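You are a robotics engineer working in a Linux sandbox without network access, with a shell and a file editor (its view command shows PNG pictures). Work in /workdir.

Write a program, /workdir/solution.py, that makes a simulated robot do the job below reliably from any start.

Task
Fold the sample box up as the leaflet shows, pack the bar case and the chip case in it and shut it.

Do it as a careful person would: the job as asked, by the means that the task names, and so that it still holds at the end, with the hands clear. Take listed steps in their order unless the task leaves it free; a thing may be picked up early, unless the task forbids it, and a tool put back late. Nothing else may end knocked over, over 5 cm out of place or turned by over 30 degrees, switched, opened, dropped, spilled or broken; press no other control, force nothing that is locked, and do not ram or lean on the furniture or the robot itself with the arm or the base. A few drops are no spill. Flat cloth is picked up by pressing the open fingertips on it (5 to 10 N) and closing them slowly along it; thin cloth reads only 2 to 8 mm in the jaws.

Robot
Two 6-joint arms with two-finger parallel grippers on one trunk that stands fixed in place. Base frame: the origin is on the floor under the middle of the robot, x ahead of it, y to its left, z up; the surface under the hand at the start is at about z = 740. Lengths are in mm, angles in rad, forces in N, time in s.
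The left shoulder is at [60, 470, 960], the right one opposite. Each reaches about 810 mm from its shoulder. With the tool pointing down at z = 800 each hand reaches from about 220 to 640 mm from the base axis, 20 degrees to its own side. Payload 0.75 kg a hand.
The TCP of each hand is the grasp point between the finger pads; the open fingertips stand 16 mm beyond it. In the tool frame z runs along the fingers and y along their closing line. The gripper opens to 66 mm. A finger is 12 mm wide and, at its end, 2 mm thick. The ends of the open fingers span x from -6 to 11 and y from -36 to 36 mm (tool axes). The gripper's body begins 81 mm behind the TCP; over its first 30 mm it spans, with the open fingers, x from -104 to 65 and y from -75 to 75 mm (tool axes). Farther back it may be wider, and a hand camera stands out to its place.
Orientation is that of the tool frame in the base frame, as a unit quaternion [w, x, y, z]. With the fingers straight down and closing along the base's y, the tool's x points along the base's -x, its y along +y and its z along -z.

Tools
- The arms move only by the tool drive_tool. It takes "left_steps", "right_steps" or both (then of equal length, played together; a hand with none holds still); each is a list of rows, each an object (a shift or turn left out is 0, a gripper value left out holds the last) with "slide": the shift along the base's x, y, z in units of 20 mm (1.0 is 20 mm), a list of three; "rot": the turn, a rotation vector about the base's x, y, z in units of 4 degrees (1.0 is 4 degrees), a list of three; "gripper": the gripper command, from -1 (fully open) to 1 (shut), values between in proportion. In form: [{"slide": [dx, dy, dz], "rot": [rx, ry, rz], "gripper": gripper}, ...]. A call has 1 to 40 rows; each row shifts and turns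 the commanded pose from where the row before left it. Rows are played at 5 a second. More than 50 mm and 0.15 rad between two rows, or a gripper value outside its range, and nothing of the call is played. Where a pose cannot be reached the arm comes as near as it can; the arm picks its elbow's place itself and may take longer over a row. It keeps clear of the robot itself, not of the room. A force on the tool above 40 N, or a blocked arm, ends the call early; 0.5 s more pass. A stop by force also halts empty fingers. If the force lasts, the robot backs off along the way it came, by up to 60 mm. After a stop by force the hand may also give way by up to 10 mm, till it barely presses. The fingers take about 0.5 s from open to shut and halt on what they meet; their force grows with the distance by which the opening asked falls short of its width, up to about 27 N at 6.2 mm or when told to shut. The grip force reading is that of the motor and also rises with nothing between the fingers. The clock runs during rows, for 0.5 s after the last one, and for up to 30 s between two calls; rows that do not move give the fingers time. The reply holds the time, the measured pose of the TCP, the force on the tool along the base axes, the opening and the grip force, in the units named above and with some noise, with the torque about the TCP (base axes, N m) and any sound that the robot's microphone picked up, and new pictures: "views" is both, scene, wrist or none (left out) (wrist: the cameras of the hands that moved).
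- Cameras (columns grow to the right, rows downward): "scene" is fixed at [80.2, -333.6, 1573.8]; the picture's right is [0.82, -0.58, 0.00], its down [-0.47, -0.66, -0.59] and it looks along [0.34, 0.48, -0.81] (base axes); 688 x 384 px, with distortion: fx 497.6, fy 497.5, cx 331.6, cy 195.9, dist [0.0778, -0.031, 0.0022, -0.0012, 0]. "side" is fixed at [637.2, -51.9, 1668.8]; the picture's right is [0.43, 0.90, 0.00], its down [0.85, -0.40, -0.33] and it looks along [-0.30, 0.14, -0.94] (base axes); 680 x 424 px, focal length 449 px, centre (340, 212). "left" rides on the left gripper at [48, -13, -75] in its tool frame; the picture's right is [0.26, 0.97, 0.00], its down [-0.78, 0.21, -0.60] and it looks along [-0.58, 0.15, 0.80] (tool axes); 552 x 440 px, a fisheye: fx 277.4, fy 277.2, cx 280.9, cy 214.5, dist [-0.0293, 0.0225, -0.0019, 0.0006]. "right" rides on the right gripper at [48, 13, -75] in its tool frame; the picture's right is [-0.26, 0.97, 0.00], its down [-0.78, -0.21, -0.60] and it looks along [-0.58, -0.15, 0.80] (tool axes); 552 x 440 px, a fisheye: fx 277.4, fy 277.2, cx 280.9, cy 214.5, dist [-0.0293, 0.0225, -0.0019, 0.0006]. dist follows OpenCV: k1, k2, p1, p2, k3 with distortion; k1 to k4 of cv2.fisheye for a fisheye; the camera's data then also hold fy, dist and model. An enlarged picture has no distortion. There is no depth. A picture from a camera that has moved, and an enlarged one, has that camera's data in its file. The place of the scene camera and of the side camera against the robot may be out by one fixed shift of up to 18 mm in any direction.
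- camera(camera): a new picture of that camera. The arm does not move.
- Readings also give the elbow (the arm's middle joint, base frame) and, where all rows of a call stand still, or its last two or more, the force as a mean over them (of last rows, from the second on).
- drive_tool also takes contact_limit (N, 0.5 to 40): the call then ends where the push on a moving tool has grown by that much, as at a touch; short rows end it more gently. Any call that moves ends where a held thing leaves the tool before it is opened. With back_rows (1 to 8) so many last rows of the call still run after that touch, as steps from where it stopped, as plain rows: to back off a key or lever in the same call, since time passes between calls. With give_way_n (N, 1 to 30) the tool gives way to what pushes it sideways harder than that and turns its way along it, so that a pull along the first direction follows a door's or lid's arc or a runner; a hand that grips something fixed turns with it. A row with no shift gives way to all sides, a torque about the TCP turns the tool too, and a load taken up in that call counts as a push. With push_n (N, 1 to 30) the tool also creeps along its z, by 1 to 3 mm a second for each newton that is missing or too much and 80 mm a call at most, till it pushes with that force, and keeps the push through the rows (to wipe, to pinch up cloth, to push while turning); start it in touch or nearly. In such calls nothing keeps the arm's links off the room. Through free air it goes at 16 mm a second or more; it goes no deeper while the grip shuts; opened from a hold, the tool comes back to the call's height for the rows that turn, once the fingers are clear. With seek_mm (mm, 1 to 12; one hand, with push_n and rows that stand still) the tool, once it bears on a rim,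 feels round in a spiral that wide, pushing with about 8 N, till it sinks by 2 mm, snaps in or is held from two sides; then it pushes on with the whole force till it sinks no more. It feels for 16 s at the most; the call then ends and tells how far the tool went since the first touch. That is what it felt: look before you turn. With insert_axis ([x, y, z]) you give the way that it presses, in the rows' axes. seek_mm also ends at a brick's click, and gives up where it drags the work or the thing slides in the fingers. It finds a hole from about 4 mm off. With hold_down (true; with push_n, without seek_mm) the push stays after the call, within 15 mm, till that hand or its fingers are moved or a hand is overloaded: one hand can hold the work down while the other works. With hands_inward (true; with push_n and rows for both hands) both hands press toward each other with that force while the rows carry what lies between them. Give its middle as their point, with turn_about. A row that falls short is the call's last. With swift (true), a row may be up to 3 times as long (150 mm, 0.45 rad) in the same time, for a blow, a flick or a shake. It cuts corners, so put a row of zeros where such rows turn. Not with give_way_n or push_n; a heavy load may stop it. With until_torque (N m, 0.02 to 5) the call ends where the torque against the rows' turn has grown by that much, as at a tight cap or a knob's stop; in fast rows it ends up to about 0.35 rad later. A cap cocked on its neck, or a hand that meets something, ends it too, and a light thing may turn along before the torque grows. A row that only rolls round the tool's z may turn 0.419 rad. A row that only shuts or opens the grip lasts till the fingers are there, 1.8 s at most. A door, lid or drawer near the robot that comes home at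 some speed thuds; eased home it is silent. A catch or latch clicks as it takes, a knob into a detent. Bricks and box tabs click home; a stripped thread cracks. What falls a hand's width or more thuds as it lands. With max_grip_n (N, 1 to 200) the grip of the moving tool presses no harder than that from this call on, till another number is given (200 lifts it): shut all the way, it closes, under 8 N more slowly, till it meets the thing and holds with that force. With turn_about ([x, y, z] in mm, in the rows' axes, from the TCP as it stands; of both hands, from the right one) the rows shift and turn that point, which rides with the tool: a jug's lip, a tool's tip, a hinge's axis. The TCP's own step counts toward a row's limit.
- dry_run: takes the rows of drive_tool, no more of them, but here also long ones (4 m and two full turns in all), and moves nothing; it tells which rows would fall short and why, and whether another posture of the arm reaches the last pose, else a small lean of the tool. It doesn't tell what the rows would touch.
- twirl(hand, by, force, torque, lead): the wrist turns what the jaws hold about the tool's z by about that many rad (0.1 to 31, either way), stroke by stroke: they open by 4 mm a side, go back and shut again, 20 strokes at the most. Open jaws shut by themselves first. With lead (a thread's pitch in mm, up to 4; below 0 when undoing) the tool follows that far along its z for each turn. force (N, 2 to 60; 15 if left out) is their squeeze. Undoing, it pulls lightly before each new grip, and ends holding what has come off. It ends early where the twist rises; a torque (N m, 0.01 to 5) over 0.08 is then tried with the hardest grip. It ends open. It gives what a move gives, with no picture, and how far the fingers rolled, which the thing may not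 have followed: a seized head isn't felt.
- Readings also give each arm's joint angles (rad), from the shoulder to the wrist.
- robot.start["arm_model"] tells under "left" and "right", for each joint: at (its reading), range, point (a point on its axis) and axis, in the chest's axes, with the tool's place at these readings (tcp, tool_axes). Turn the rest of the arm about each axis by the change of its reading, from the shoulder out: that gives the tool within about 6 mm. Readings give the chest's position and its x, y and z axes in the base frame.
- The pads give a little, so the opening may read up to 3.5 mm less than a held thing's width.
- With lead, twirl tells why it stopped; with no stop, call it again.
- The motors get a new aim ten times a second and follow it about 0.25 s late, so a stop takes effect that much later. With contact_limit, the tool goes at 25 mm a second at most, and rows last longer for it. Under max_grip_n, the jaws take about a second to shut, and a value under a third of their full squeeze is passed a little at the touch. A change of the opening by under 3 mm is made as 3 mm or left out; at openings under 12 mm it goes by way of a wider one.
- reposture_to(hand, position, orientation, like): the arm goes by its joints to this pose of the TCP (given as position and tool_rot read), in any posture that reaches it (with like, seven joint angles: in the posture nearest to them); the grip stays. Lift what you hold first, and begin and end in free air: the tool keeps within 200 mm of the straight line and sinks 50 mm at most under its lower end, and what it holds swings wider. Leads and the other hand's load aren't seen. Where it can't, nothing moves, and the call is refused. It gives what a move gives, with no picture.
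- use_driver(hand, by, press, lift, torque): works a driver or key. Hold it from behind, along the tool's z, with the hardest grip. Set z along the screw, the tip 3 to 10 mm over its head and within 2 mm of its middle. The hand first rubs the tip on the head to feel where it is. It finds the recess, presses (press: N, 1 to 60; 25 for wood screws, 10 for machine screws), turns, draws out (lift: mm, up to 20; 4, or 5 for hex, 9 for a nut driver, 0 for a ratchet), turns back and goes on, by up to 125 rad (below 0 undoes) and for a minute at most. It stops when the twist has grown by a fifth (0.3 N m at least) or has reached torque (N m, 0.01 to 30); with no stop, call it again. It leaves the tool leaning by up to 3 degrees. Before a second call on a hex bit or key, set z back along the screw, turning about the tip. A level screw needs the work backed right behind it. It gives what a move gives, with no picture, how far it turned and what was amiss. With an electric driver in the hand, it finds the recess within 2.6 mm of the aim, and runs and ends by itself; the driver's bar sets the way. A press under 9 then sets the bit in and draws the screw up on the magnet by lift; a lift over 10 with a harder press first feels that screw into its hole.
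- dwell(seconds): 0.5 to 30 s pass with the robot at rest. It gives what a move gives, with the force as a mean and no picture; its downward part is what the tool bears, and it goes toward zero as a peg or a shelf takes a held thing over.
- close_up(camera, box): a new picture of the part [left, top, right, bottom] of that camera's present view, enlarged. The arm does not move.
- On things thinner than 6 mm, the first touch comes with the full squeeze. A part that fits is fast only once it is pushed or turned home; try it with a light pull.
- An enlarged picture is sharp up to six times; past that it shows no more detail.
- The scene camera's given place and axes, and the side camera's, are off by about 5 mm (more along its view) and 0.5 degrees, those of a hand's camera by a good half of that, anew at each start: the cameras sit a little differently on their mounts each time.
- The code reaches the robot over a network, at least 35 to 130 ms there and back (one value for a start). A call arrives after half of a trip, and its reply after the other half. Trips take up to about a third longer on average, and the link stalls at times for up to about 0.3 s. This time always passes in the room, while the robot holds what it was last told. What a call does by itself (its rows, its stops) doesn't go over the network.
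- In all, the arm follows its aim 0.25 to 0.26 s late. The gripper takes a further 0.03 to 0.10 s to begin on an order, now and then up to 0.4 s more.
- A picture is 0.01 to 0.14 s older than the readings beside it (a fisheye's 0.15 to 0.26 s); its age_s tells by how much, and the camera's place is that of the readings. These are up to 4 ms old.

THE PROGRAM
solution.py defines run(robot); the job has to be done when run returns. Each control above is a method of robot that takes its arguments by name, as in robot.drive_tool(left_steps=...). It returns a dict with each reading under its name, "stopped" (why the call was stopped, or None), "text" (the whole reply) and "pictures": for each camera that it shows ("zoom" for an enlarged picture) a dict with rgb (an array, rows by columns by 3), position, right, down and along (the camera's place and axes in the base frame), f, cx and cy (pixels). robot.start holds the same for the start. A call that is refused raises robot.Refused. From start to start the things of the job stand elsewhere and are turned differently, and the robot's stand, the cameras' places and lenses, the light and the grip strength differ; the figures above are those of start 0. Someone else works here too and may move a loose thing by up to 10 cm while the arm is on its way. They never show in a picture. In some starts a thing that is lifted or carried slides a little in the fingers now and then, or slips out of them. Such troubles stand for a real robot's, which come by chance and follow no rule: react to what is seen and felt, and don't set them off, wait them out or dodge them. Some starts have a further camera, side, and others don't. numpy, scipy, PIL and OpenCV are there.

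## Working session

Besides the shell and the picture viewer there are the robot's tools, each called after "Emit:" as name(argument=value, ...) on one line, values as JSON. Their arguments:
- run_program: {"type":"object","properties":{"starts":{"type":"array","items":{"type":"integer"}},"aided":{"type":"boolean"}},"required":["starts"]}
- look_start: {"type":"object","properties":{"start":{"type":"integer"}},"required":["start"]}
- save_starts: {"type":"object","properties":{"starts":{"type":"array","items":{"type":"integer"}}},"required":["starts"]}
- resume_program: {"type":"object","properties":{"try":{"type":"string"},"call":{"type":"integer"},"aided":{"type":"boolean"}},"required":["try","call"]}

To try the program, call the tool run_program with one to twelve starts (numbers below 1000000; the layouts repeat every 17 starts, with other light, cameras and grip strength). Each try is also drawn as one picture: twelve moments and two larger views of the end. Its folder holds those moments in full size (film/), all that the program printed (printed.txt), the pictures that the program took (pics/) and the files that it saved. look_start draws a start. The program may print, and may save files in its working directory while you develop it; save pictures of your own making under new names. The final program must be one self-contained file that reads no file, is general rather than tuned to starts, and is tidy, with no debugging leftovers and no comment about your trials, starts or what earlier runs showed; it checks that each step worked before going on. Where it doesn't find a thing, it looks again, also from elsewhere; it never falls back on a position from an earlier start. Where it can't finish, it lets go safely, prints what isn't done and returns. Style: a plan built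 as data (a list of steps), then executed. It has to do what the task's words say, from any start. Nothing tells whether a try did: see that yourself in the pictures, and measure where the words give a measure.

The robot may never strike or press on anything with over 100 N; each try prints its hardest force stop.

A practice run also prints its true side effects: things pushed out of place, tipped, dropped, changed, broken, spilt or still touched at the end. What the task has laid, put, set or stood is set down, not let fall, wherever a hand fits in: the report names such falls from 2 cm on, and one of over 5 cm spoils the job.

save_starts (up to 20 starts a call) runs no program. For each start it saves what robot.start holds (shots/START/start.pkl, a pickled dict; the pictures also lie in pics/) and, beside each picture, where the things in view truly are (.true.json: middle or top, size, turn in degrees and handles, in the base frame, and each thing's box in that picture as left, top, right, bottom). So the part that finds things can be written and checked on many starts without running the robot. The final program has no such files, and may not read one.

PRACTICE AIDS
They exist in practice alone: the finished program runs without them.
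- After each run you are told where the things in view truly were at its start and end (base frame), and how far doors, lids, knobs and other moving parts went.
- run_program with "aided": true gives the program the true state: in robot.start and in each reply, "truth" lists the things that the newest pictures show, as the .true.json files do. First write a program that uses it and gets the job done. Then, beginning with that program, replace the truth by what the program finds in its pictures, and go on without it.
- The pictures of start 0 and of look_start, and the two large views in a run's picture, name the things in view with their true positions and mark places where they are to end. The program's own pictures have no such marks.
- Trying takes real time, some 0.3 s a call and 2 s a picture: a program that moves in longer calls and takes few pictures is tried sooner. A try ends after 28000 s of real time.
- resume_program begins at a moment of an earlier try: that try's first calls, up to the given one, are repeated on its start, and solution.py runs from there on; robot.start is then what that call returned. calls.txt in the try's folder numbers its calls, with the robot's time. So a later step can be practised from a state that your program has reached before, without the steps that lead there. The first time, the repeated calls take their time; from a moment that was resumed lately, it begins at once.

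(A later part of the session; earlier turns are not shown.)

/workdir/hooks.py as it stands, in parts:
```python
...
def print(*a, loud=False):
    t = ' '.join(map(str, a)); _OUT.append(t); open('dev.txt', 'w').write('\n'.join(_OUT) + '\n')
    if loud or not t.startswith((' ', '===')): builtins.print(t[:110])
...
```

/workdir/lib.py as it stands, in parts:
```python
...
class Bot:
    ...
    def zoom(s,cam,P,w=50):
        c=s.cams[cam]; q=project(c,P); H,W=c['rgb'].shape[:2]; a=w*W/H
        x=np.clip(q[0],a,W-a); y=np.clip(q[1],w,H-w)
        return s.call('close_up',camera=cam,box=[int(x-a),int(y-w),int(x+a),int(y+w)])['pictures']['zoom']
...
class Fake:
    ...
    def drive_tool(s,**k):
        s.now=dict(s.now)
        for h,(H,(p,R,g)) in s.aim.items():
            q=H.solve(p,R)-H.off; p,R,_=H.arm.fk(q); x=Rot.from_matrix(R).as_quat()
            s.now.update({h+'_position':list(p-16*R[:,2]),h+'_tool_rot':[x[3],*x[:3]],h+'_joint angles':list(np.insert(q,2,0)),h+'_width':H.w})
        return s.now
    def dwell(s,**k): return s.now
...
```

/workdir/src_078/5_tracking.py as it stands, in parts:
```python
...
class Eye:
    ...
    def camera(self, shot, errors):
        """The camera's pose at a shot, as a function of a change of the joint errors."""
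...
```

Emit:
run_program(starts=[117,87,89,91,92,93,95,96], aided=true)

```text
start 117: the program ran to its end; ended at 977 s after 534 calls; force stops 1, the hardest at 40 N; side effects: none; picture: runs/079_start117/film.png
truly, at the start (base frame, mm): sample box middle [482.0, 217.0, 741.0], turned 162.0 degrees; bar case middle [377.0, -119.0, 748.0], turned 175.0 degrees; sample box inside top [482.0, 215.0, 743.0], turned 162.0 degrees; chip case middle [505.0, -125.0, 748.0], turned -88.0 degrees; sample box right side middle [387.0, 249.0, 741.0], turned to -0.0 degrees (shut 90.0, open 0.0); sample box right back ear middle [361.0, 170.0, 741.0], turned to 0.0 degrees (shut 90.0, open 0.0); sample box right front ear middle [413.0, 327.0, 741.0], turned to -0.0 degrees (shut 90.0, open 0.0); sample box back wall middle [455.0, 135.0, 741.0], turned to -0.0 degrees (shut 90.0, open 0.0); sample box front wall middle [509.0, 298.0, 741.0], turned to -0.0 degrees (shut 90.0, open 0.0); sample box right lid wing middle [346.0, 84.0, 741.0], turned to 0.0 degrees (shut 90.0, open 0.0); sample box wall top middle [520.0, 329.0, 741.0], turned to -0.0 degrees (shut 90.0, open 0.0); sample box inner wall middle [530.0, 359.0, 741.0], turned to -0.0 degrees (shut 90.0, open 0.0); sample box lid middle [430.0, 59.0, 741.0], turned to -0.0 degrees (shut 90.0, open 0.0); sample box left side middle [578.0, 185.0, 741.0], turned to -0.0 degrees (shut 90.0, open 0.0); sample box left back ear middle [551.0, 107.0, 741.0], turned to 0.0 degrees (shut 90.0, open 0.0); sample box left front ear middle [604.0, 263.0, 741.0], turned to -0.0 degrees (shut 90.0, open 0.0)
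truly, at the end (base frame, mm): sample box middle [364.0, 15.0, 741.0], turned 175.0 degrees; bar case middle [360.0, 12.0, 751.0], turned -5.0 degrees; sample box inside top [364.0, 14.0, 743.0], turned 175.0 degrees; chip case middle [361.0, 14.0, 767.0], turned 175.0 degrees; sample box wall top middle [368.0, 69.0, 799.0], turned to 94.5 degrees (shut 90.0, open 0.0); sample box front wall middle [368.0, 72.0, 771.0], turned to 89.6 degrees (shut 90.0, open 0.0); sample box inner wall middle [368.0, 65.0, 770.0], turned to 84.7 degrees (shut 90.0, open 0.0); sample box lid flap middle [367.0, 60.0, 769.0], turned to 84.4 degrees (shut 90.0, open 0.0); sample box back wall middle [359.0, -42.0, 771.0], turned to 88.0 degrees (shut 90.0, open 0.0); sample box right back ear middle [317.0, -34.0, 771.0], turned to 89.9 degrees (shut 90.0, open 0.0); sample box left back ear middle [401.0, -41.0, 771.0], turned to 89.5 degrees (shut 90.0, open 0.0); sample box lid middle [363.0, 8.0, 796.0], turned to 95.3 degrees (shut 90.0, open 0.0); sample box right side middle [292.0, 21.0, 771.0], turned to 89.9 degrees (shut 90.0, open 0.0); sample box right lid wing middle [298.0, 15.0, 776.0], turned to 93.9 degrees (shut 90.0, open 0.0); sample box left lid wing middle [429.0, 4.0, 776.0], turned to 93.7 degrees (shut 90.0, open 0.0); sample box left side middle [435.0, 10.0, 771.0], turned to 89.8 degrees (shut 90.0, open 0.0)
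truly, parts that move: sample box right side turns from 90 (shut) to 0 (open) degrees: -0 at the start, -0 to 150 on the way, 89.9 at the end; sample box right back ear turns from 90 (shut) to 0 (open) degrees: 0 at the start, -33.7 to 153 on the way, 89.9 at the end; sample box right front ear turns from 90 (shut) to 0 (open) degrees: -0 at the start, -33.4 to 153.4 on the way, 89.6 at the end; sample box back wall turns from 90 (shut) to 0 (open) degrees: -0 at the start, -1.3 to 90.4 on the way, 88 at the end; sample box front wall turns from 90 (shut) to 0 (open) degrees: -0 at the start, -0.9 to 90.5 on the way, 89.6 at the end; sample box right lid wing turns from 90 (shut) to 0 (open) degrees: 0 at the start, 0 to 160.3 on the way, 93.9 at the end; sample box wall top turns from 90 (shut) to 0 (open) degrees: -0 at the start, -0.9 to 97.6 on the way, 94.5 at the end; sample box inner wall turns from 90 (shut) to 0 (open) degrees: -0 at the start, -0.1 to 111.3 on the way, 84.7 at the end
fold up the near side: stopped in row 8 (right hand): the force on the tool passed its limit at 40 N (the read

start 87: the program ran to its end; ended at 979 s after 530 calls; force stops 1, the hardest at 40 N; side effects: none; picture: runs/079_start87/film.png
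truly, at the start (base frame, mm): sample box middle [371.0, 103.0, 741.0], turned -3.0 degrees; bar case middle [460.0, -229.0, 748.0], turned 35.0 degrees; sample box inside top [371.0, 105.0, 743.0], turned -3.0 degrees; chip case middle [613.0, -116.0, 748.0], turned 148.0 degrees; sample box left side middle [271.0, 108.0, 741.0], turned to -0.0 degrees (shut 90.0, open 0.0); sample box left back ear middle [275.0, 191.0, 741.0], turned to 0.0 degrees (shut 90.0, open 0.0); sample box left front ear middle [266.0, 26.0, 741.0], turned to -0.0 degrees (shut 90.0, open 0.0); sample box back wall middle [376.0, 189.0, 741.0], turned to -0.0 degrees (shut 90.0, open 0.0); sample box front wall middle [367.0, 17.0, 741.0], turned to -0.0 degrees (shut 90.0, open 0.0); sample box wall top middle [365.0, -15.0, 741.0], turned to -0.0 degrees (shut 90.0, open 0.0); sample box left lid wing middle [293.0, 276.0, 741.0], turned to 0.0 degrees (shut 90.0, open 0.0); sample box inner wall middle [363.0, -47.0, 741.0], turned to -0.0 degrees (shut 90.0, open 0.0); sample box lid middle [380.0, 269.0, 741.0], turned to -0.0 degrees (shut 90.0, open 0.0); sample box right side middle [472.0, 98.0, 741.0], turned to -0.0 degrees (shut 90.0, open 0.0); sample box right back ear middle [476.0, 180.0, 741.0], turned to 0.0 degrees (shut 90.0, open 0.0); sample box right front ear middle [467.0, 15.0, 741.0], turned to -0.0 degrees (shut 90.0, open 0.0)
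truly, at the end (base frame, mm): sample box middle [350.0, -13.0, 741.0], turned -1.0 degrees; sample box wall top middle [349.0, -67.0, 799.0], turned to 94.8 degrees (shut 90.0, open 0.0); sample box front wall middle [349.0, -70.0, 771.0], turned to 89.5 degrees (shut 90.0, open 0.0); sample box lid flap middle [349.0, -58.0, 775.0], turned to 87.7 degrees (shut 90.0, open 0.0); sample box inner wall middle [349.0, -63.0, 770.0], turned to 84.5 degrees (shut 90.0, open 0.0); sample box back wall middle [352.0, 44.0, 771.0], turned to 87.8 degrees (shut 90.0, open 0.0); sample box left back ear middle [310.0, 41.0, 771.0], turned to 89.5 degrees (shut 90.0, open 0.0); sample box lid middle [351.0, -6.0, 800.0], turned to 92.1 degrees (shut 90.0, open 0.0); sample box left lid wing middle [285.0, -7.0, 780.0], turned to 94.1 degrees (shut 90.0, open 0.0); sample box left side middle [279.0, -11.0, 771.0], turned to 89.8 degrees (shut 90.0, open 0.0); sample box right side middle [422.0, -15.0, 771.0], turned to 89.8 degrees (shut 90.0, open 0.0); leaflet middle [740.0, 193.0, 873.0], turned -73.0 degrees
truly, parts that move: sample box left side turns from 90 (shut) to 0 (open) degrees: -0 at the start, -0 to 149.1 on the way, 89.8 at the end; sample box left back ear turns from 90 (shut) to 0 (open) degrees: 0 at the start, -29.9 to 153.1 on the way, 89.5 at the end; sample box left front ear turns from 90 (shut) to 0 (open) degrees: -0 at the start, -29.5 to 153.2 on the way, 89.6 at the end; sample box back wall turns from 90 (shut) to 0 (open) degrees: -0 at the start, -1.2 to 90.5 on the way, 87.8 at the end; sample box front wall turns from 90 (shut) to 0 (open) degrees: -0 at the start, -2.7 to 90.5 on the way, 89.5 at the end; sample box wall top turns from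 90 (shut) to 0 (open) degrees: -0 at the start, -0.8 to 97.1 on the way, 94.8 at the end; sample box left lid wing turns from 90 (shut) to 0 (open) degrees: 0 at the start, 0 to 158.6 on the way, 94.1 at the end; sample box inner wall turns from 90 (shut) to 0 (open) degrees: -0 at the start, -0 to 109.7 on the way, 84.5 at the end
raise the front wall: stopped in row 2 (right hand): the force on the tool passed its limit at 40 N (the readi

start 89: the program ran to its end; ended at 996 s after 547 calls; force stops 0; side effects: none; picture: runs/079_start89/film.png
truly, at the start (base frame, mm): sample box middle [351.0, 203.0, 741.0], turned 45.0 degrees; bar case middle [333.0, -92.0, 748.0], turned 66.0 degrees; sample box inside top [350.0, 204.0, 743.0], turned 45.0 degrees; chip case middle [450.0, -86.0, 748.0], turned 143.0 degrees; sample box front wall middle [412.0, 142.0, 741.0], turned to -0.0 degrees (shut 90.0, open 0.0); sample box right side middle [423.0, 274.0, 741.0], turned to -0.0 degrees (shut 90.0, open 0.0); sample box left front ear middle [338.0, 73.0, 741.0], turned to -0.0 degrees (shut 90.0, open 0.0); sample box wall top middle [435.0, 119.0, 741.0], turned to -0.0 degrees (shut 90.0, open 0.0); sample box back wall middle [291.0, 263.0, 741.0], turned to -0.0 degrees (shut 90.0, open 0.0); sample box left side middle [280.0, 132.0, 741.0], turned to -0.0 degrees (shut 90.0, open 0.0); sample box right front ear middle [481.0, 215.0, 741.0], turned to -0.0 degrees (shut 90.0, open 0.0); sample box inner wall middle [457.0, 96.0, 741.0], turned to -0.0 degrees (shut 90.0, open 0.0); sample box right back ear middle [364.0, 332.0, 741.0], turned to 0.0 degrees (shut 90.0, open 0.0); sample box left back ear middle [222.0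, 190.0, 741.0], turned to 0.0 degrees (shut 90.0, open 0.0); sample box lid middle [234.0, 320.0, 741.0], turned to -0.0 degrees (shut 90.0, open 0.0); sample box right lid wing middle [294.0, 384.0, 741.0], turned to 0.0 degrees (shut 90.0, open 0.0)
truly, at the end (base frame, mm): sample box middle [356.0, -2.0, 741.0], turned 0.0 degrees; sample box wall top middle [356.0, -55.0, 799.0], turned to 94.8 degrees (shut 90.0, open 0.0); sample box front wall middle [357.0, -58.0, 771.0], turned to 89.5 degrees (shut 90.0, open 0.0); sample box back wall middle [356.0, 56.0, 771.0], turned to 88.0 degrees (shut 90.0, open 0.0); sample box left back ear middle [314.0, 52.0, 771.0], turned to 89.6 degrees (shut 90.0, open 0.0); sample box inner wall middle [356.0, -51.0, 770.0], turned to 84.5 degrees (shut 90.0, open 0.0); sample box lid middle [356.0, 5.0, 798.0], turned to 93.9 degrees (shut 90.0, open 0.0); sample box left lid wing middle [291.0, 3.0, 778.0], turned to 95.8 degrees (shut 90.0, open 0.0); sample box left side middle [285.0, -2.0, 771.0], turned to 89.8 degrees (shut 90.0, open 0.0); sample box right side middle [428.0, -1.0, 771.0], turned to 89.9 degrees (shut 90.0, open 0.0); leaflet middle [699.0, 148.0, 873.0], turned -100.0 degrees
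truly, parts that move: sample box front wall turns from 90 (shut) to 0 (open) degrees: -0 at the start, -2.3 to 90.5 on the way, 89.5 at the end; sample box right side turns from 90 (shut) to 0 (open) degrees: -0 at the start, -0 to 143.9 on the way, 89.9 at the end; sample box left front ear turns from 90 (shut) to 0 (open) degrees: -0 at the start, -27.8 to 152.2 on the way, 89.6 at the end; sample box wall top turns from 90 (shut) to 0 (open) degrees: -0 at the start, -0.5 to 96.2 on the way, 94.8 at the end; sample box back wall turns from 90 (shut) to 0 (open) degrees: -0 at the start, -0.5 to 90.5 on the way, 88 at the end; sample box left side turns from 90 (shut) to 0 (open) degrees: -0 at the start, -0 to 148.6 on the way, 89.8 at the end; sample box right front ear turns from 90 (shut) to 0 (open) degrees: -0 at the start, -15.9 to 153.6 on the way, 89.6 at the end; sample box inner wall turns from 90 (shut) to 0 (open) degrees: -0 at the start, -0 to 109.9 on the way, 84.5 at the end

start 91: the program ran to its end; ended at 1035 s after 569 calls; force stops 0; side effects: none; picture: runs/079_start91/film.png
truly, at the start (base frame, mm): sample box middle [306.0, 83.0, 741.0], turned 29.0 degrees; bar case middle [277.0, -234.0, 748.0], turned 40.0 degrees; sample box inside top [305.0, 85.0, 743.0], turned 29.0 degrees; chip case middle [403.0, -196.0, 748.0], turned 48.0 degrees; sample box right side middle [394.0, 133.0, 741.0], turned to -0.0 degrees (shut 90.0, open 0.0); sample box right back ear middle [353.0, 205.0, 741.0], turned to 0.0 degrees (shut 90.0, open 0.0); sample box right front ear middle [434.0, 61.0, 741.0], turned to -0.0 degrees (shut 90.0, open 0.0); sample box back wall middle [264.0, 158.0, 741.0], turned to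 -0.0 degrees (shut 90.0, open 0.0); sample box front wall middle [348.0, 9.0, 741.0], turned to -0.0 degrees (shut 90.0, open 0.0); sample box right lid wing middle [299.0, 273.0, 741.0], turned to 0.0 degrees (shut 90.0, open 0.0); sample box wall top middle [364.0, -19.0, 741.0], turned to -0.0 degrees (shut 90.0, open 0.0); sample box inner wall middle [380.0, -47.0, 741.0], turned to -0.0 degrees (shut 90.0, open 0.0); sample box lid middle [224.0, 228.0, 741.0], turned to -0.0 degrees (shut 90.0, open 0.0); sample box left side middle [219.0, 34.0, 741.0], turned to -0.0 degrees (shut 90.0, open 0.0); leaflet middle [665.0, 79.0, 873.0], turned -92.0 degrees; sample box left back ear middle [178.0, 106.0, 741.0], turned to 0.0 degrees (shut 90.0, open 0.0)
truly, at the end (base frame, mm): sample box middle [361.0, -6.0, 741.0], turned 4.0 degrees; bar case middle [360.0, -6.0, 751.0], turned -176.0 degrees; chip case middle [359.0, -7.0, 767.0], turned -176.0 degrees; sample box wall top middle [365.0, -59.0, 799.0], turned to 94.7 degrees (shut 90.0, open 0.0); sample box front wall middle [365.0, -63.0, 771.0], turned to 89.6 degrees (shut 90.0, open 0.0); sample box inner wall middle [364.0, -56.0, 770.0], turned to 84.6 degrees (shut 90.0, open 0.0); sample box back wall middle [357.0, 51.0, 771.0], turned to 88.0 degrees (shut 90.0, open 0.0); sample box left back ear middle [315.0, 44.0, 771.0], turned to 89.6 degrees (shut 90.0, open 0.0); sample box lid middle [360.0, 1.0, 797.0], turned to 95.1 degrees (shut 90.0, open 0.0); sample box left side middle [289.0, -11.0, 771.0], turned to 89.9 degrees (shut 90.0, open 0.0); sample box left lid wing middle [295.0, -5.0, 777.0], turned to 95.1 degrees (shut 90.0, open 0.0); sample box right lid wing middle [426.0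, 4.0, 776.0], turned to 93.0 degrees (shut 90.0, open 0.0); sample box right side middle [432.0, -1.0, 771.0], turned to 89.9 degrees (shut 90.0, open 0.0); leaflet middle [665.0, 79.0, 873.0], turned -92.0 degrees
truly, parts that move: sample box right side turns from 90 (shut) to 0 (open) degrees: -0 at the start, -0 to 143.5 on the way, 89.9 at the end; sample box right back ear turns from 90 (shut) to 0 (open) degrees: 0 at the start, -14.7 to 154.3 on the way, 89.8 at the end; sample box right front ear turns from 90 (shut) to 0 (open) degrees: -0 at the start, -14.6 to 153.8 on the way, 89.6 at the end; sample box back wall turns from 90 (shut) to 0 (open) degrees: -0 at the start, -1.1 to 90.4 on the way, 88 at the end; sample box front wall turns from 90 (shut) to 0 (open) degrees: -0 at the start, -8 to 90.5 on the way, 89.6 at the end; sample box right lid wing turns from 90 (shut) to 0 (open) degrees: 0 at the start, 0 to 157.3 on the way, 93 at the end; sample box wall top turns from 90 (shut) to 0 (open) degrees: -0 at the start, -0.8 to 96.9 on the way, 94.7 at the end; sample box inner wall turns from 90 (shut) to 0 (open) degrees: -0 at the start, -0 to 106.4 on the way, 84.6 at the end

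start 92: the program ran to its end; ended at 1146 s after 614 calls; force stops 1, the hardest at 40 N; side effects: none; picture: runs/079_start92/film.png
truly, at the start (base frame, mm): sample box middle [364.0, 42.0, 741.0], turned 19.0 degrees; bar case middle [386.0, -187.0, 748.0], turned -135.0 degrees; sample box inside top [363.0, 43.0, 743.0], turned 19.0 degrees; chip case middle [572.0, -190.0, 748.0], turned -52.0 degrees; sample box inner wall middle [413.0, -100.0, 741.0], turned to -0.0 degrees (shut 90.0, open 0.0); sample box wall top middle [402.0, -70.0, 741.0], turned to -0.0 degrees (shut 90.0, open 0.0); sample box back wall middle [336.0, 123.0, 741.0], turned to -0.0 degrees (shut 90.0, open 0.0); sample box left front ear middle [296.0, -69.0, 741.0], turned to -0.0 degrees (shut 90.0, open 0.0); sample box front wall middle [392.0, -40.0, 741.0], turned to -0.0 degrees (shut 90.0, open 0.0); sample box lid middle [310.0, 199.0, 741.0], turned to -0.0 degrees (shut 90.0, open 0.0); sample box left back ear middle [242.0, 87.0, 741.0], turned to 0.0 degrees (shut 90.0, open 0.0); sample box right back ear middle [432.0, 152.0, 741.0], turned to 0.0 degrees (shut 90.0, open 0.0); sample box left side middle [269.0, 9.0, 741.0], turned to -0.0 degrees (shut 90.0, open 0.0); sample box right side middle [459.0, 74.0, 741.0], turned to -0.0 degrees (shut 90.0, open 0.0); sample box left lid wing middle [227.0, 173.0, 741.0], turned to 0.0 degrees (shut 90.0, open 0.0); sample box right lid wing middle [392.0, 230.0, 741.0], turned to 0.0 degrees (shut 90.0, open 0.0)
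truly, at the end (base frame, mm): sample box middle [341.0, -14.0, 741.0], turned 5.0 degrees; sample box wall top middle [346.0, -68.0, 799.0], turned to 94.4 degrees (shut 90.0, open 0.0); sample box front wall middle [346.0, -71.0, 771.0], turned to 89.5 degrees (shut 90.0, open 0.0); sample box inner wall middle [345.0, -64.0, 770.0], turned to 84.8 degrees (shut 90.0, open 0.0); sample box back wall middle [336.0, 43.0, 771.0], turned to 88.0 degrees (shut 90.0, open 0.0); sample box lid middle [341.0, -7.0, 797.0], turned to 94.6 degrees (shut 90.0, open 0.0); sample box left side middle [270.0, -20.0, 771.0], turned to 89.9 degrees (shut 90.0, open 0.0); sample box left lid wing middle [276.0, -14.0, 777.0], turned to 94.9 degrees (shut 90.0, open 0.0); sample box right side middle [413.0, -9.0, 771.0], turned to 89.9 degrees (shut 90.0, open 0.0); leaflet middle [722.0, 156.0, 873.0], turned -104.0 degrees
truly, parts that move: sample box inner wall turns from 90 (shut) to 0 (open) degrees: -0 at the start, -0 to 107.1 on the way, 84.8 at the end; sample box wall top turns from 90 (shut) to 0 (open) degrees: -0 at the start, -0.7 to 96.7 on the way, 94.4 at the end; sample box back wall turns from 90 (shut) to 0 (open) degrees: -0 at the start, -0.9 to 90.5 on the way, 88 at the end; sample box left front ear turns from 90 (shut) to 0 (open) degrees: -0 at the start, -29.4 to 152.4 on the way, 89.6 at the end; sample box front wall turns from 90 (shut) to 0 (open) degrees: -0 at the start, -1.6 to 90.5 on the way, 89.5 at the end; sample box lid turns from 90 (shut) to 0 (open) degrees: -0 at the start, -16 to 94.6 on the way, 94.6 at the end; sample box left back ear turns from 90 (shut) to 0 (open) degrees: 0 at the start, -29.7 to 153.1 on the way, 89.5 at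 the end; sample box right back ear turns from 90 (shut) to 0 (open) degrees: 0 at the start, -17.4 to 152.1 on the way, 89.5 at the end
bring the blank between the hands: stopped in row 3 (right hand): the force on the tool passed its limit at 40
fold in the near back ear: a hand fell short
fold in the near back ear: a hand fell short
fold in the near wing: a hand fell short

start 93: the program crashed; ended at 0 s after 0 calls; force stops 0; side effects: none; picture: runs/079_start93/film.png
truly, at the start (base frame, mm): sample box middle [306.0, 80.0, 741.0], turned -22.0 degrees; bar case middle [371.0, -176.0, 748.0], turned 140.0 degrees; sample box inside top [307.0, 81.0, 743.0], turned -22.0 degrees; chip case middle [514.0, -49.0, 748.0], turned -119.0 degrees; sample box lid middle [368.0, 234.0, 741.0], turned to -0.0 degrees (shut 90.0, open 0.0); sample box back wall middle [338.0, 159.0, 741.0], turned to -0.0 degrees (shut 90.0, open 0.0); sample box right front ear middle [368.0, -34.0, 741.0], turned to -0.0 degrees (shut 90.0, open 0.0); sample box right lid wing middle [450.0, 204.0, 741.0], turned to 0.0 degrees (shut 90.0, open 0.0); sample box right back ear middle [430.0, 119.0, 741.0], turned to 0.0 degrees (shut 90.0, open 0.0); sample box left lid wing middle [288.0, 269.0, 741.0], turned to 0.0 degrees (shut 90.0, open 0.0); sample box lid flap middle [396.0, 304.0, 741.0], turned to -0.0 degrees (shut 90.0, open 0.0); sample box left back ear middle [244.0, 194.0, 741.0], turned to 0.0 degrees (shut 90.0, open 0.0); sample box inner wall middle [250.0, -60.0, 741.0], turned to -0.0 degrees (shut 90.0, open 0.0); sample box wall top middle [262.0, -30.0, 741.0], turned to -0.0 degrees (shut 90.0, open 0.0); sample box right side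 middle [399.0, 42.0, 741.0], turned to -0.0 degrees (shut 90.0, open 0.0); sample box front wall middle [274.0, 0.0, 741.0], turned to -0.0 degrees (shut 90.0, open 0.0)
truly, at the end (base frame, mm): sample box middle [306.0, 80.0, 741.0], turned -22.0 degrees; bar case middle [371.0, -176.0, 748.0], turned 140.0 degrees; sample box inside top [307.0, 81.0, 743.0], turned -22.0 degrees; chip case middle [514.0, -49.0, 748.0], turned -119.0 degrees; sample box lid middle [368.0, 234.0, 741.0], turned to -0.0 degrees (shut 90.0, open 0.0); sample box back wall middle [338.0, 159.0, 741.0], turned to -0.0 degrees (shut 90.0, open 0.0); sample box right front ear middle [368.0, -34.0, 741.0], turned to -0.0 degrees (shut 90.0, open 0.0); sample box right lid wing middle [450.0, 204.0, 741.0], turned to 0.0 degrees (shut 90.0, open 0.0); sample box right back ear middle [430.0, 119.0, 741.0], turned to 0.0 degrees (shut 90.0, open 0.0); sample box left lid wing middle [288.0, 269.0, 741.0], turned to 0.0 degrees (shut 90.0, open 0.0); sample box lid flap middle [396.0, 304.0, 741.0], turned to -0.0 degrees (shut 90.0, open 0.0); sample box left back ear middle [244.0, 194.0, 741.0], turned to 0.0 degrees (shut 90.0, open 0.0); sample box inner wall middle [250.0, -60.0, 741.0], turned to -0.0 degrees (shut 90.0, open 0.0); sample box wall top middle [262.0, -30.0, 741.0], turned to -0.0 degrees (shut 90.0, open 0.0); sample box right side middle [399.0, 42.0, 741.0], turned to -0.0 degrees (shut 90.0, open 0.0); sample box front wall middle [274.0, 0.0, 741.0], turned to -0.0 degrees (shut 90.0, open 0.0)
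truly, parts that move: sample box lid turns from 90 (shut) to 0 (open) degrees: -0 at the start, -0 to -0 on the way, -0 at the end; sample box back wall turns from 90 (shut) to 0 (open) degrees: -0 at the start, -0 to -0 on the way, -0 at the end; sample box right front ear turns from 90 (shut) to 0 (open) degrees: -0 at the start, -0 to -0 on the way, -0 at the end; sample box right lid wing turns from 90 (shut) to 0 (open) degrees: 0 at the start, 0 to 0 on the way, 0 at the end; sample box right back ear turns from 90 (shut) to 0 (open) degrees: 0 at the start, 0 to 0 on the way, 0 at the end; sample box left lid wing turns from 90 (shut) to 0 (open) degrees: 0 at the start, 0 to 0 on the way, 0 at the end; sample box lid flap turns from 90 (shut) to 0 (open) degrees: -0 at the start, -0 to -0 on the way, -0 at the end; sample box left back ear turns from 90 (shut) to 0 (open) degrees: 0 at the start, 0 to 0 on the way, 0 at the end
Traceback (most recent call last):
  File "solution.py", line 1590, in run
    job = JOB[0] = Job(robot)
                   ~~~^^^^^^^
  File "solution.py", line 838, in __init__
    self.tracker = Tracker(self.rig, [self.box, *self.cases.values()])
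                   ~~~~~~~^^^^^^^^^^^^^^^^^^^^^^^^^^^^^^^^^^^^^^^^^^^^
  File "solution.py", line 751, in __init__
    self.whites = {camera: white_of(shot['rgb']) for camera, shot in shots.items()}
                           ~~~~~~~~^^^^^^^^^^^^^
  File "solution.py", line 288, in white_of
    white = np.median(pixels[np.abs(warmth - np.percentile(warmth, 30)) < 0.06], 0)
                                             ~~~~~~~~~~~~~^^^^^^^^^^^^
IndexError: index -1 is out of bounds for axis 0 with size 0

start 95: the program ran to its end; ended at 995 s after 547 calls; force stops 0; side effects: none; picture: runs/079_start95/film.png
truly, at the start (base frame, mm): sample box middle [464.0, 91.0, 741.0], turned -26.0 degrees; bar case middle [354.0, -173.0, 748.0], turned -145.0 degrees; sample box inside top [465.0, 92.0, 743.0], turned -26.0 degrees; chip case middle [600.0, -103.0, 748.0], turned -177.0 degrees; sample box left side middle [374.0, 134.0, 741.0], turned to -0.0 degrees (shut 90.0, open 0.0); sample box left front ear middle [338.0, 60.0, 741.0], turned to -0.0 degrees (shut 90.0, open 0.0); sample box left back ear middle [410.0, 209.0, 741.0], turned to 0.0 degrees (shut 90.0, open 0.0); sample box front wall middle [427.0, 13.0, 741.0], turned to -0.0 degrees (shut 90.0, open 0.0); sample box wall top middle [413.0, -16.0, 741.0], turned to -0.0 degrees (shut 90.0, open 0.0); sample box back wall middle [502.0, 168.0, 741.0], turned to -0.0 degrees (shut 90.0, open 0.0); sample box inner wall middle [399.0, -45.0, 741.0], turned to -0.0 degrees (shut 90.0, open 0.0); sample box left lid wing middle [460.0, 280.0, 741.0], turned to 0.0 degrees (shut 90.0, open 0.0); sample box right side middle [555.0, 47.0, 741.0], turned to -0.0 degrees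 (shut 90.0, open 0.0); sample box lid middle [537.0, 240.0, 741.0], turned to -0.0 degrees (shut 90.0, open 0.0); sample box right front ear middle [519.0, -28.0, 741.0], turned to -0.0 degrees (shut 90.0, open 0.0); sample box right back ear middle [591.0, 121.0, 741.0], turned to 0.0 degrees (shut 90.0, open 0.0)
truly, at the end (base frame, mm): sample box middle [368.0, -21.0, 741.0], turned 0.0 degrees; sample box wall top middle [369.0, -74.0, 799.0], turned to 94.9 degrees (shut 90.0, open 0.0); sample box front wall middle [369.0, -78.0, 771.0], turned to 89.5 degrees (shut 90.0, open 0.0); sample box inner wall middle [369.0, -70.0, 770.0], turned to 84.4 degrees (shut 90.0, open 0.0); sample box back wall middle [368.0, 37.0, 771.0], turned to 88.0 degrees (shut 90.0, open 0.0); sample box left back ear middle [326.0, 32.0, 771.0], turned to 89.7 degrees (shut 90.0, open 0.0); sample box lid middle [368.0, -14.0, 797.0], turned to 94.7 degrees (shut 90.0, open 0.0); sample box left side middle [297.0, -21.0, 771.0], turned to 89.9 degrees (shut 90.0, open 0.0); sample box left lid wing middle [302.0, -16.0, 777.0], turned to 91.6 degrees (shut 90.0, open 0.0); sample box right side middle [440.0, -20.0, 771.0], turned to 89.9 degrees (shut 90.0, open 0.0)
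truly, parts that move: sample box left side turns from 90 (shut) to 0 (open) degrees: -0 at the start, -0 to 148.1 on the way, 89.9 at the end; sample box left front ear turns from 90 (shut) to 0 (open) degrees: -0 at the start, -27.4 to 153.4 on the way, 89.6 at the end; sample box left back ear turns from 90 (shut) to 0 (open) degrees: 0 at the start, -27.7 to 153.3 on the way, 89.7 at the end; sample box front wall turns from 90 (shut) to 0 (open) degrees: -0 at the start, -0.8 to 90.5 on the way, 89.5 at the end; sample box wall top turns from 90 (shut) to 0 (open) degrees: -0 at the start, -0.8 to 97.4 on the way, 94.9 at the end; sample box back wall turns from 90 (shut) to 0 (open) degrees: -0 at the start, -0.5 to 90.5 on the way, 88 at the end; sample box inner wall turns from 90 (shut) to 0 (open) degrees: -0 at the start, -0 to 103.3 on the way, 84.4 at the end; sample box left lid wing turns from 90 (shut) to 0 (open) degrees: 0 at the start, 0 to 161.2 on the way, 91.6 at the end

start 96: the program ran to its end; ended at 999 s after 573 calls; force stops 0; side effects: none; picture: runs/079_start96/film.png
truly, at the start (base frame, mm): sample box middle [429.0, 132.0, 741.0], turned 14.0 degrees; bar case middle [560.0, -153.0, 748.0], turned 158.0 degrees; sample box inside top [429.0, 134.0, 743.0], turned 14.0 degrees; chip case middle [363.0, -133.0, 748.0], turned 108.0 degrees; sample box left side middle [331.0, 108.0, 741.0], turned to -0.0 degrees (shut 90.0, open 0.0); sample box left front ear middle [352.0, 28.0, 741.0], turned to -0.0 degrees (shut 90.0, open 0.0); sample box left back ear middle [312.0, 188.0, 741.0], turned to 0.0 degrees (shut 90.0, open 0.0); sample box front wall middle [450.0, 49.0, 741.0], turned to -0.0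 degrees (shut 90.0, open 0.0); sample box back wall middle [408.0, 216.0, 741.0], turned to -0.0 degrees (shut 90.0, open 0.0); sample box wall top middle [458.0, 18.0, 741.0], turned to -0.0 degrees (shut 90.0, open 0.0); sample box inner wall middle [466.0, -13.0, 741.0], turned to -0.0 degrees (shut 90.0, open 0.0); sample box left lid wing middle [304.0, 275.0, 741.0], turned to 0.0 degrees (shut 90.0, open 0.0); sample box right side middle [527.0, 157.0, 741.0], turned to -0.0 degrees (shut 90.0, open 0.0); sample box lid middle [389.0, 294.0, 741.0], turned to -0.0 degrees (shut 90.0, open 0.0); sample box right front ear middle [547.0, 77.0, 741.0], turned to -0.0 degrees (shut 90.0, open 0.0); sample box right back ear middle [506.0, 237.0, 741.0], turned to 0.0 degrees (shut 90.0, open 0.0)
truly, at the end (base frame, mm): sample box wall top middle [364.0, -59.0, 799.0], turned to 94.2 degrees (shut 90.0, open 0.0); sample box front wall middle [364.0, -63.0, 771.0], turned to 89.5 degrees (shut 90.0, open 0.0); sample box inner wall middle [364.0, -56.0, 770.0], turned to 85.1 degrees (shut 90.0, open 0.0); sample box lid flap middle [363.0, -51.0, 769.0], turned to 84.1 degrees (shut 90.0, open 0.0); sample box back wall middle [354.0, 51.0, 771.0], turned to 88.1 degrees (shut 90.0, open 0.0); sample box left back ear middle [312.0, 43.0, 771.0], turned to 89.5 degrees (shut 90.0, open 0.0); sample box lid middle [358.0, 1.0, 796.0], turned to 95.6 degrees (shut 90.0, open 0.0); sample box left side middle [288.0, -13.0, 771.0], turned to 89.9 degrees (shut 90.0, open 0.0); sample box left lid wing middle [293.0, -7.0, 776.0], turned to 93.9 degrees (shut 90.0, open 0.0); sample box right side middle [430.0, 0.0, 771.0], turned to 89.9 degrees (shut 90.0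, open 0.0); leaflet middle [694.0, 182.0, 873.0], turned -96.0 degrees
truly, parts that move: sample box left side turns from 90 (shut) to 0 (open) degrees: -0 at the start, -0 to 147.8 on the way, 89.9 at the end; sample box left front ear turns from 90 (shut) to 0 (open) degrees: -0 at the start, -26.5 to 152.2 on the way, 89.6 at the end; sample box left back ear turns from 90 (shut) to 0 (open) degrees: 0 at the start, -26.8 to 153.1 on the way, 89.5 at the end; sample box front wall turns from 90 (shut) to 0 (open) degrees: -0 at the start, -4 to 90.5 on the way, 89.5 at the end; sample box back wall turns from 90 (shut) to 0 (open) degrees: -0 at the start, -0.6 to 90.4 on the way, 88.1 at the end; sample box wall top turns from 90 (shut) to 0 (open) degrees: -0 at the start, -0.8 to 96.9 on the way, 94.2 at the end; sample box inner wall turns from 90 (shut) to 0 (open) degrees: -0 at the start, -0 to 106.8 on the way, 85.1 at the end; sample box left lid wing turns from 90 (shut) to 0 (open) degrees: 0 at the start, 0 to 161.3 on the way, 93.9 at the end
set the chip case aside: the chip case is not as it was
```

```bash
cd /workdir && python3 - <<'EOF'
import cv2,glob,numpy as np
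T=[]
for f in sorted(glob.glob('runs/079_start93/pics/000_*.png')):
    i=cv2.imread(f); print(f,i.mean((0,1)).round(),'saturated',[(i[...,k]>=252).mean().round(2) for k in range(3)]); T.append(cv2.resize(i,(int(i.shape[1]*260/i.shape[0]),260)))
cv2.imwrite('a.png',np.hstack(T))
EOF
grep -B3 -A1 "out of reach" runs/079_start92/dev.txt | cut -c1-175; grep -A1 "=== [67] \|=== 15 " runs/079_start92/dev.txt | cut -c1-120 | head; for s in 117 87 92; do grep -B2 "STOP.*force on the tool" runs/079_start$s/dev.txt | cut -c1-110; done
```

```text
runs/079_start93/pics/000_left.png [125. 131. 129.] saturated [np.float64(0.0), np.float64(0.0), np.float64(0.0)]
runs/079_start93/pics/000_right.png [216. 222. 228.] saturated [np.float64(0.65), np.float64(0.67), np.float64(0.68)]
runs/079_start93/pics/000_scene.png [90. 98. 96.] saturated [np.float64(0.0), np.float64(0.0), np.float64(0.0)]
runs/079_start93/pics/000_side.png [112. 115. 113.] saturated [np.float64(0.0), np.float64(0.0), np.float64(0.0)]
  [240]l sam 108/0 mv[-4.4  2.3  2.1] d[8.4 1.5 0.1] fs=86/86 fbe=-2/-5 ffe=-5/-5 nbe=-14/-13 nfe=-19/-13
=== 7 fold up the far side | call 241 t 395
  [244]l sam 133/0 mv[-2.7  2.5  0.3] d[5.8 4.1 0.3] fbe=-5/-5 ffe=-5/-5 nbe=-13/-13 nfe=-19/-13
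   ![246] left hand out of reach, approached as far as the arm can: row 1 (row 1: joint 6 at its end (1 is at the shoulder); short
fold in the near back ear: a hand fell short
--
  [260]r sam 111/0 mv[-0.7 -1.8 -0.3] d[5.5 2.6 0.9] fbe=-2/-5 ffe=-5/-5 nfe=-13/-13
    [265]r press:7 e[-0.6 -1.8  0.9] F[10  2 22] w55.5/0.0
  [267]l sam 118/0 mv[-0.4  2.3  0.2] d[5.1 4.8 1.1] fbe=-5/-5 ffe=-5/-5 nfe=-13/-13
   ![269] left hand out of reach, approached as far as the arm can: row 1 (row 1: joint 6 at its end (1 is at the shoulder); short
fold in the near back ear: a hand fell short
--
  [463]l sam 111/0 mv[-1.1  1.1  0.3] d[8.2 4.  0.3] fw=94/90 fw=94/94
=== 16 fold in the far wing | call 464 t 855
  [466]l sam 180/0 mv[ 0.3 -0.8  0.2] d[8.6 3.2 0.5] bw=43/45 lid=1/-1
   ![468] left hand out of reach, approached as far as the arm can: row 5 (row 5: the arm would meet the robot's body; short by 9.
fold in the near wing: a hand fell short
=== 6 draw the box nearer | call 212 t 342
  [213]l sam 210/0 mv[ 0.9 -1.7 -0.1] d[6.5 2.7 0.5] nbe=-14/-13 nfe=-12/-13
--
=== 7 fold up the far side | call 241 t 395
  [244]l sam 133/0 mv[-2.7  2.5  0.3] d[5.8 4.1 0.3] fbe=-5/-5 ffe=-5/-5 nbe=-13/-13 nfe=-19/-13
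--
=== 15 raise the back wall | call 447 t 810
  [449]l sam 191/0 mv[0.1 0.2 0. ] d[8.3 2.9 1. ] bw=44/45 lid=6
    [150]r lift_edge:11 e[-0.9  1.6  1.6] F[-6 12 18] w65.6/0.0
    [151]r lift_edge:12 e[-0.8  1.6  1.6] F[-8  6 13] w60.1/9.6
   STOP[152] stopped in row 8 (right hand): the force on the tool passed its limit at 40 N (the readings are f
    [273]l press:5 e[ 0.3 -0.   0.6] F[ 6 -6  0] w1.7/33.3
    [274]l press:7 e[-1.8  0.5  0.3] F[ 2 -4 15] w2.0/33.7
   STOP[281] stopped in row 2 (right hand): the force on the tool passed its limit at 40 N (the readings are f
    [85]l slide:8 e[12.   6.5  1. ] F[ 2 14 17] w11.4/0.0
    [97]l press:7 e[ 0.5 -0.5  1.3] F[ 4 -7 14] w11.7/0.0
   STOP[116] stopped in row 3 (right hand): the force on the tool passed its limit at 40 N (the readings are f
```

```bash
cd /workdir && for s in 117 87 89 91 92 95 96; do echo "-- $s"; awk '/=== 18/{f=1} /=== 19/{f=0} f' runs/079_start$s/dev.txt | grep -A1 "put:[67]\|put:13" | grep -v "^--" | sed 's/  */ /g' | tr '\n' ';' | cut -c1-330; echo; done
```

```text
-- 117
 [463]r put:6 e[-1.3 3.2 -1.9] F[ 3 -3 2] w48.8/33.3; [464]r put:7 e[-0.1 1.4 1.4] F[-5 10 4] w48.8/32.4; box 363 13 741 176.0 0 bw=43 fbe=91 ffe=90 fs=90 fw=90 iw=84 lid=3 nbe=90 nfe=90 ns=90 nw=95 wt=95; [466]r put:13 e[ 0.3 -0.1 1.4] F[ 3 -5 -2] w55.9/0.1; box 363 15 742 175.0 0 nbe=86;

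-- 87
 [464]r put:6 e[-0.5 -1. -0.9] F[2 2 3] w49.0/33.0; [465]r put:7 e[0.6 0.9 2.2] F[1 2 8] w49.0/33.5; box 349 -7 741 -1.0 0 bw=42 fbe=91 ffe=90 fs=90 fw=95 fw=90 iw=85 lid=5 nbe=91 ns=90 nw=94 wt=94; [467]r put:13 e[1. 1.1 1.2] F[ 6 9 -4] w56.0/0.1; box 349 -8 741 -1.0 0 bw=38 fbe=86 nbe=86;

-- 89
 [464]r put:6 e[-1.7 0.1 0.5] F[1 3 3] w49.1/23.2; [465]r put:7 e[-0.5 -0.3 1.9] F[0 0 6] w49.1/23.8; box 349 -13 741 3.0 0 bw=41 fbe=90 ffe=90 fs=90 fw=90 iw=84 lid=6 nbe=91 nfe=90 ns=90 nw=96 wt=95; [467]r put:13 e[-0.6 -0.2 1.8] F[0 0 0] w56.2/0.2; box 349 -14 741 3.0 0 fbe=88 nbe=86;

-- 91
 [501]r put:6 e[ 0.4 -1.9 0.8] F[2 3 3] w49.0/32.7; [502]r put:7 e[0.3 0. 4.1] F[-5 -6 10] w49.0/32.7; box 359 -1 741 5.0 0 bw=42 fbe=91 ffe=90 fs=90 fw=90 iw=84 lid=6 nbe=90 nfe=90 ns=90 nw=96 wt=95; [504]r put:13 e[0.5 0.1 4.2] F[ 0 0 -1] w54.9/0.1; box 359 -4 742 4.0 0 bw=39 fbe=88 nbe=86;

-- 92
 [543]r put:6 e[ 0.8 -1. -0.3] F[2 2 2] w48.9/32.8; [544]r put:7 e[ 0.1 -1. 1.3] F[3 3 6] w48.9/33.0; box 340 -12 741 4.0 0 bw=44 fbe=90 ffe=90 fs=90 fw=90 iw=84 nbe=90 nfe=90 ns=90 nw=96 wt=95; [546]r put:13 e[ 0. -0.1 0.1] F[-3 -3 2] w54.3/0.0; box 340 -12 742 4.0 0 bw=36 fbe=88 lid=-2 nbe=86;

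-- 95
 [476]r put:6 e[-0. -1.1 1.5] F[1 3 2] w48.9/33.0; [477]r put:7 e[-0.7 0.4 0.2] F[1 2 6] w48.9/33.0; box 366 -18 741 0.0 0 bw=43 fbe=91 ffe=90 fs=90 fw=90 iw=84 lid=6 nbe=91 nfe=90 ns=90 nw=92 wt=95; [479]r put:13 e[ 0.4 0. -0.4] F[ 6 10 -3] w56.6/0.0; box 366 -18 742 0.0 0 bw=38 fbe=88 nbe=86;

-- 96
 [505]r put:6 e[-0.2 -0.5 0. ] F[2 3 2] w49.0/33.1; [506]r put:7 e[0. 0.4 3.7] F[1 1 6] w49.0/33.2; box 359 -2 741 5.0 0 bw=40 fbe=91 ffe=90 fs=90 fw=90 iw=84 lid=5 nbe=91 nfe=90 ns=90 nw=96 wt=95; [508]r put:13 e[-0.6 -0.3 0.7] F[1 3 2] w55.9/0.1; box 359 -3 742 5.0 0 fbe=88 nbe=87;
```

View /workdir/a.png

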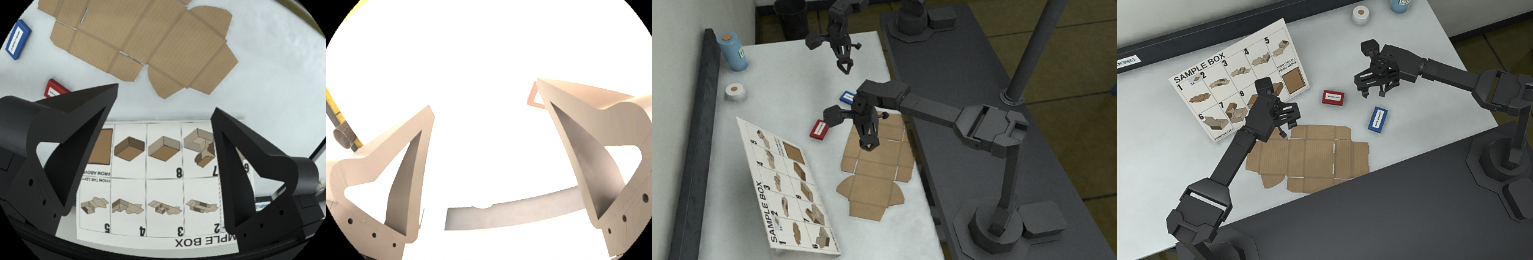

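```bash
cd /workdir && cat > solution.py <<'EOF'
import numpy as np
def run(robot):
    def tell(tag, pics):
        print(tag, {c: (round(float(p['rgb'].mean())), round(float((p['rgb'].min(-1) > 251).mean()), 2)) for c, p in pics.items()})
    tell('start', robot.start['pictures'])
    for k in range(2):
        tell('again', robot.camera(camera='right')['pictures'])
        robot.dwell(seconds=2)
    for rows in ([{'slide': [0, 0, -1]}] * 3, [{'slide': [0, 1, 0]}] * 3, [{'rot': [0, 0, 1.5]}] * 8, [{'slide': [0, -1.5, 0]}] * 8):
        robot.drive_tool(right_steps=rows)
        tell('moved', robot.camera(camera='right')['pictures'])
    tell('zoom', robot.close_up(camera='right', box=[100, 50, 400, 300])['pictures'])
EOF
python3 - <<'EOF'
import cv2,glob,numpy as np,collections
R=[]
for f in glob.glob('/workdir/runs/*/pics/000_*.png')+glob.glob('/workdir/shots/*/pics/*.png'):
    i=cv2.imread(f,cv2.IMREAD_REDUCED_COLOR_4); R.append(((i.max(-1)>=252).mean(),i.mean(),f[9:]))
R.sort(reverse=True); print(len(R))
for r in R[:8]: print('%.2f %.0f %s'%r)
print('darkest',[('%.0f'%r[1],r[2]) for r in sorted(R,key=lambda r:r[1])[:4]])
EOF
```

```text
440
0.68 222 runs/079_start93/pics/000_right.png
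0.20 158 shots/16/pics/000_left.png
0.12 142 runs/062_start38/pics/000_side.png
0.11 150 runs/069_start54/pics/000_left.png
0.10 139 runs/062_start39/pics/000_scene.png
0.10 144 runs/062_start49/pics/000_right.png
0.06 145 runs/069_start66/pics/000_right.png
0.04 129 runs/056_start26/pics/000_scene.png
darkest [('61', 'runs/079_start117/pics/000_right.png'), ('66', 'runs/079_start87/pics/000_right.png'), ('66', 'runs/062_start37/pics/000_right.png'), ('69', 'runs/077_start75/pics/000_right.png')]
```

Emit:
run_program(starts=[93], aided=true)

```text
start 93: the program ran to its end; ended at 13 s after 13 calls; force stops 0; side effects: none; picture: runs/080_start93/film.png
truly, at the start (base frame, mm): sample box middle [306.0, 80.0, 741.0], turned -22.0 degrees; bar case middle [371.0, -176.0, 748.0], turned 140.0 degrees; sample box inside top [307.0, 81.0, 743.0], turned -22.0 degrees; chip case middle [514.0, -49.0, 748.0], turned -119.0 degrees; sample box lid middle [368.0, 234.0, 741.0], turned to -0.0 degrees (shut 90.0, open 0.0); sample box back wall middle [338.0, 159.0, 741.0], turned to -0.0 degrees (shut 90.0, open 0.0); sample box right front ear middle [368.0, -34.0, 741.0], turned to -0.0 degrees (shut 90.0, open 0.0); sample box right lid wing middle [450.0, 204.0, 741.0], turned to 0.0 degrees (shut 90.0, open 0.0); sample box right back ear middle [430.0, 119.0, 741.0], turned to 0.0 degrees (shut 90.0, open 0.0); sample box left lid wing middle [288.0, 269.0, 741.0], turned to 0.0 degrees (shut 90.0, open 0.0); sample box lid flap middle [396.0, 304.0, 741.0], turned to -0.0 degrees (shut 90.0, open 0.0); sample box left back ear middle [244.0, 194.0, 741.0], turned to 0.0 degrees (shut 90.0, open 0.0); sample box inner wall middle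 [250.0, -60.0, 741.0], turned to -0.0 degrees (shut 90.0, open 0.0); sample box wall top middle [262.0, -30.0, 741.0], turned to -0.0 degrees (shut 90.0, open 0.0); sample box right side middle [399.0, 42.0, 741.0], turned to -0.0 degrees (shut 90.0, open 0.0); sample box front wall middle [274.0, 0.0, 741.0], turned to -0.0 degrees (shut 90.0, open 0.0)
truly, at the end (base frame, mm): sample box middle [306.0, 80.0, 741.0], turned -22.0 degrees; bar case middle [371.0, -176.0, 748.0], turned 140.0 degrees; sample box inside top [307.0, 81.0, 743.0], turned -22.0 degrees; chip case middle [514.0, -49.0, 748.0], turned -119.0 degrees; sample box lid middle [368.0, 234.0, 741.0], turned to -0.0 degrees (shut 90.0, open 0.0); sample box back wall middle [338.0, 159.0, 741.0], turned to -0.0 degrees (shut 90.0, open 0.0); sample box right lid wing middle [450.0, 204.0, 741.0], turned to 0.0 degrees (shut 90.0, open 0.0); sample box right back ear middle [430.0, 119.0, 741.0], turned to 0.0 degrees (shut 90.0, open 0.0); sample box left lid wing middle [288.0, 269.0, 741.0], turned to 0.0 degrees (shut 90.0, open 0.0); sample box lid flap middle [396.0, 304.0, 741.0], turned to -0.0 degrees (shut 90.0, open 0.0); sample box left back ear middle [244.0, 194.0, 741.0], turned to 0.0 degrees (shut 90.0, open 0.0); sample box right side middle [399.0, 42.0, 741.0], turned to -0.0 degrees (shut 90.0, open 0.0); sample box left side middle [213.0, 117.0, 741.0], turned to -0.0 degrees (shut 90.0, open 0.0); leaflet middle [634.0, 246.0, 873.0], turned -77.0 degrees; sample box front wall middle [274.0, 0.0, 741.0], turned to -0.0 degrees (shut 90.0, open 0.0); sample box right front ear middle [368.0, -34.0, 741.0], turned to -0.0 degrees (shut 90.0, open 0.0)
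truly, parts that move: sample box lid turns from 90 (shut) to 0 (open) degrees: -0 at the start, -0 to -0 on the way, -0 at the end; sample box back wall turns from 90 (shut) to 0 (open) degrees: -0 at the start, -0 to -0 on the way, -0 at the end; sample box right front ear turns from 90 (shut) to 0 (open) degrees: -0 at the start, -0 to -0 on the way, -0 at the end; sample box right lid wing turns from 90 (shut) to 0 (open) degrees: 0 at the start, 0 to 0 on the way, 0 at the end; sample box right back ear turns from 90 (shut) to 0 (open) degrees: 0 at the start, 0 to 0 on the way, 0 at the end; sample box left lid wing turns from 90 (shut) to 0 (open) degrees: 0 at the start, 0 to 0 on the way, 0 at the end; sample box lid flap turns from 90 (shut) to 0 (open) degrees: -0 at the start, -0 to -0 on the way, -0 at the end; sample box left back ear turns from 90 (shut) to 0 (open) degrees: 0 at the start, 0 to 0 on the way, 0 at the end
start {'scene': (95, 0.0), 'right': (222, 0.65), 'left': (128, 0.0), 'side': (113, 0.0)}
again {'right': (220, 0.65)}
again {'right': (221, 0.65)}
moved {'right': (222, 0.66)}
moved {'right': (228, 0.66)}
moved {'right': (220, 0.65)}
moved {'right': (219, 0.65)}
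zoom {'zoom': (240, 0.84)}
```

```bash
cd /workdir && python3 - <<'EOF'
import cv2,glob,numpy as np
fs=sorted(glob.glob('runs/080_start93/pics/*right.png')); fs=[fs[0],*fs[3:]]+sorted(glob.glob('runs/080_start93/pics/*zoom.png'))
T=[cv2.resize(cv2.imread(f),(460,366)) for f in fs][:6]
cv2.imwrite('a.png',np.vstack([np.hstack(T[:3]),np.hstack(T[3:])]))
EOF
cat runs/080_start93/pics/000_right.json | tr -d ' \n' | cut -c1-600
```

```text
{"position":[344.4,-131.3,1048.9],"right":[0.2549,0.9669,-0.0109],"down":[0.7798,-0.1989,0.5937],"along":[0.5719,-0.1598,-0.8046],"f":277.4,"cx":280.9,"cy":214.5,"fy":277.2,"dist":[-0.0293,0.0225,-0.0019,0.0006],"model":"fisheye","age_s":0.194}
```

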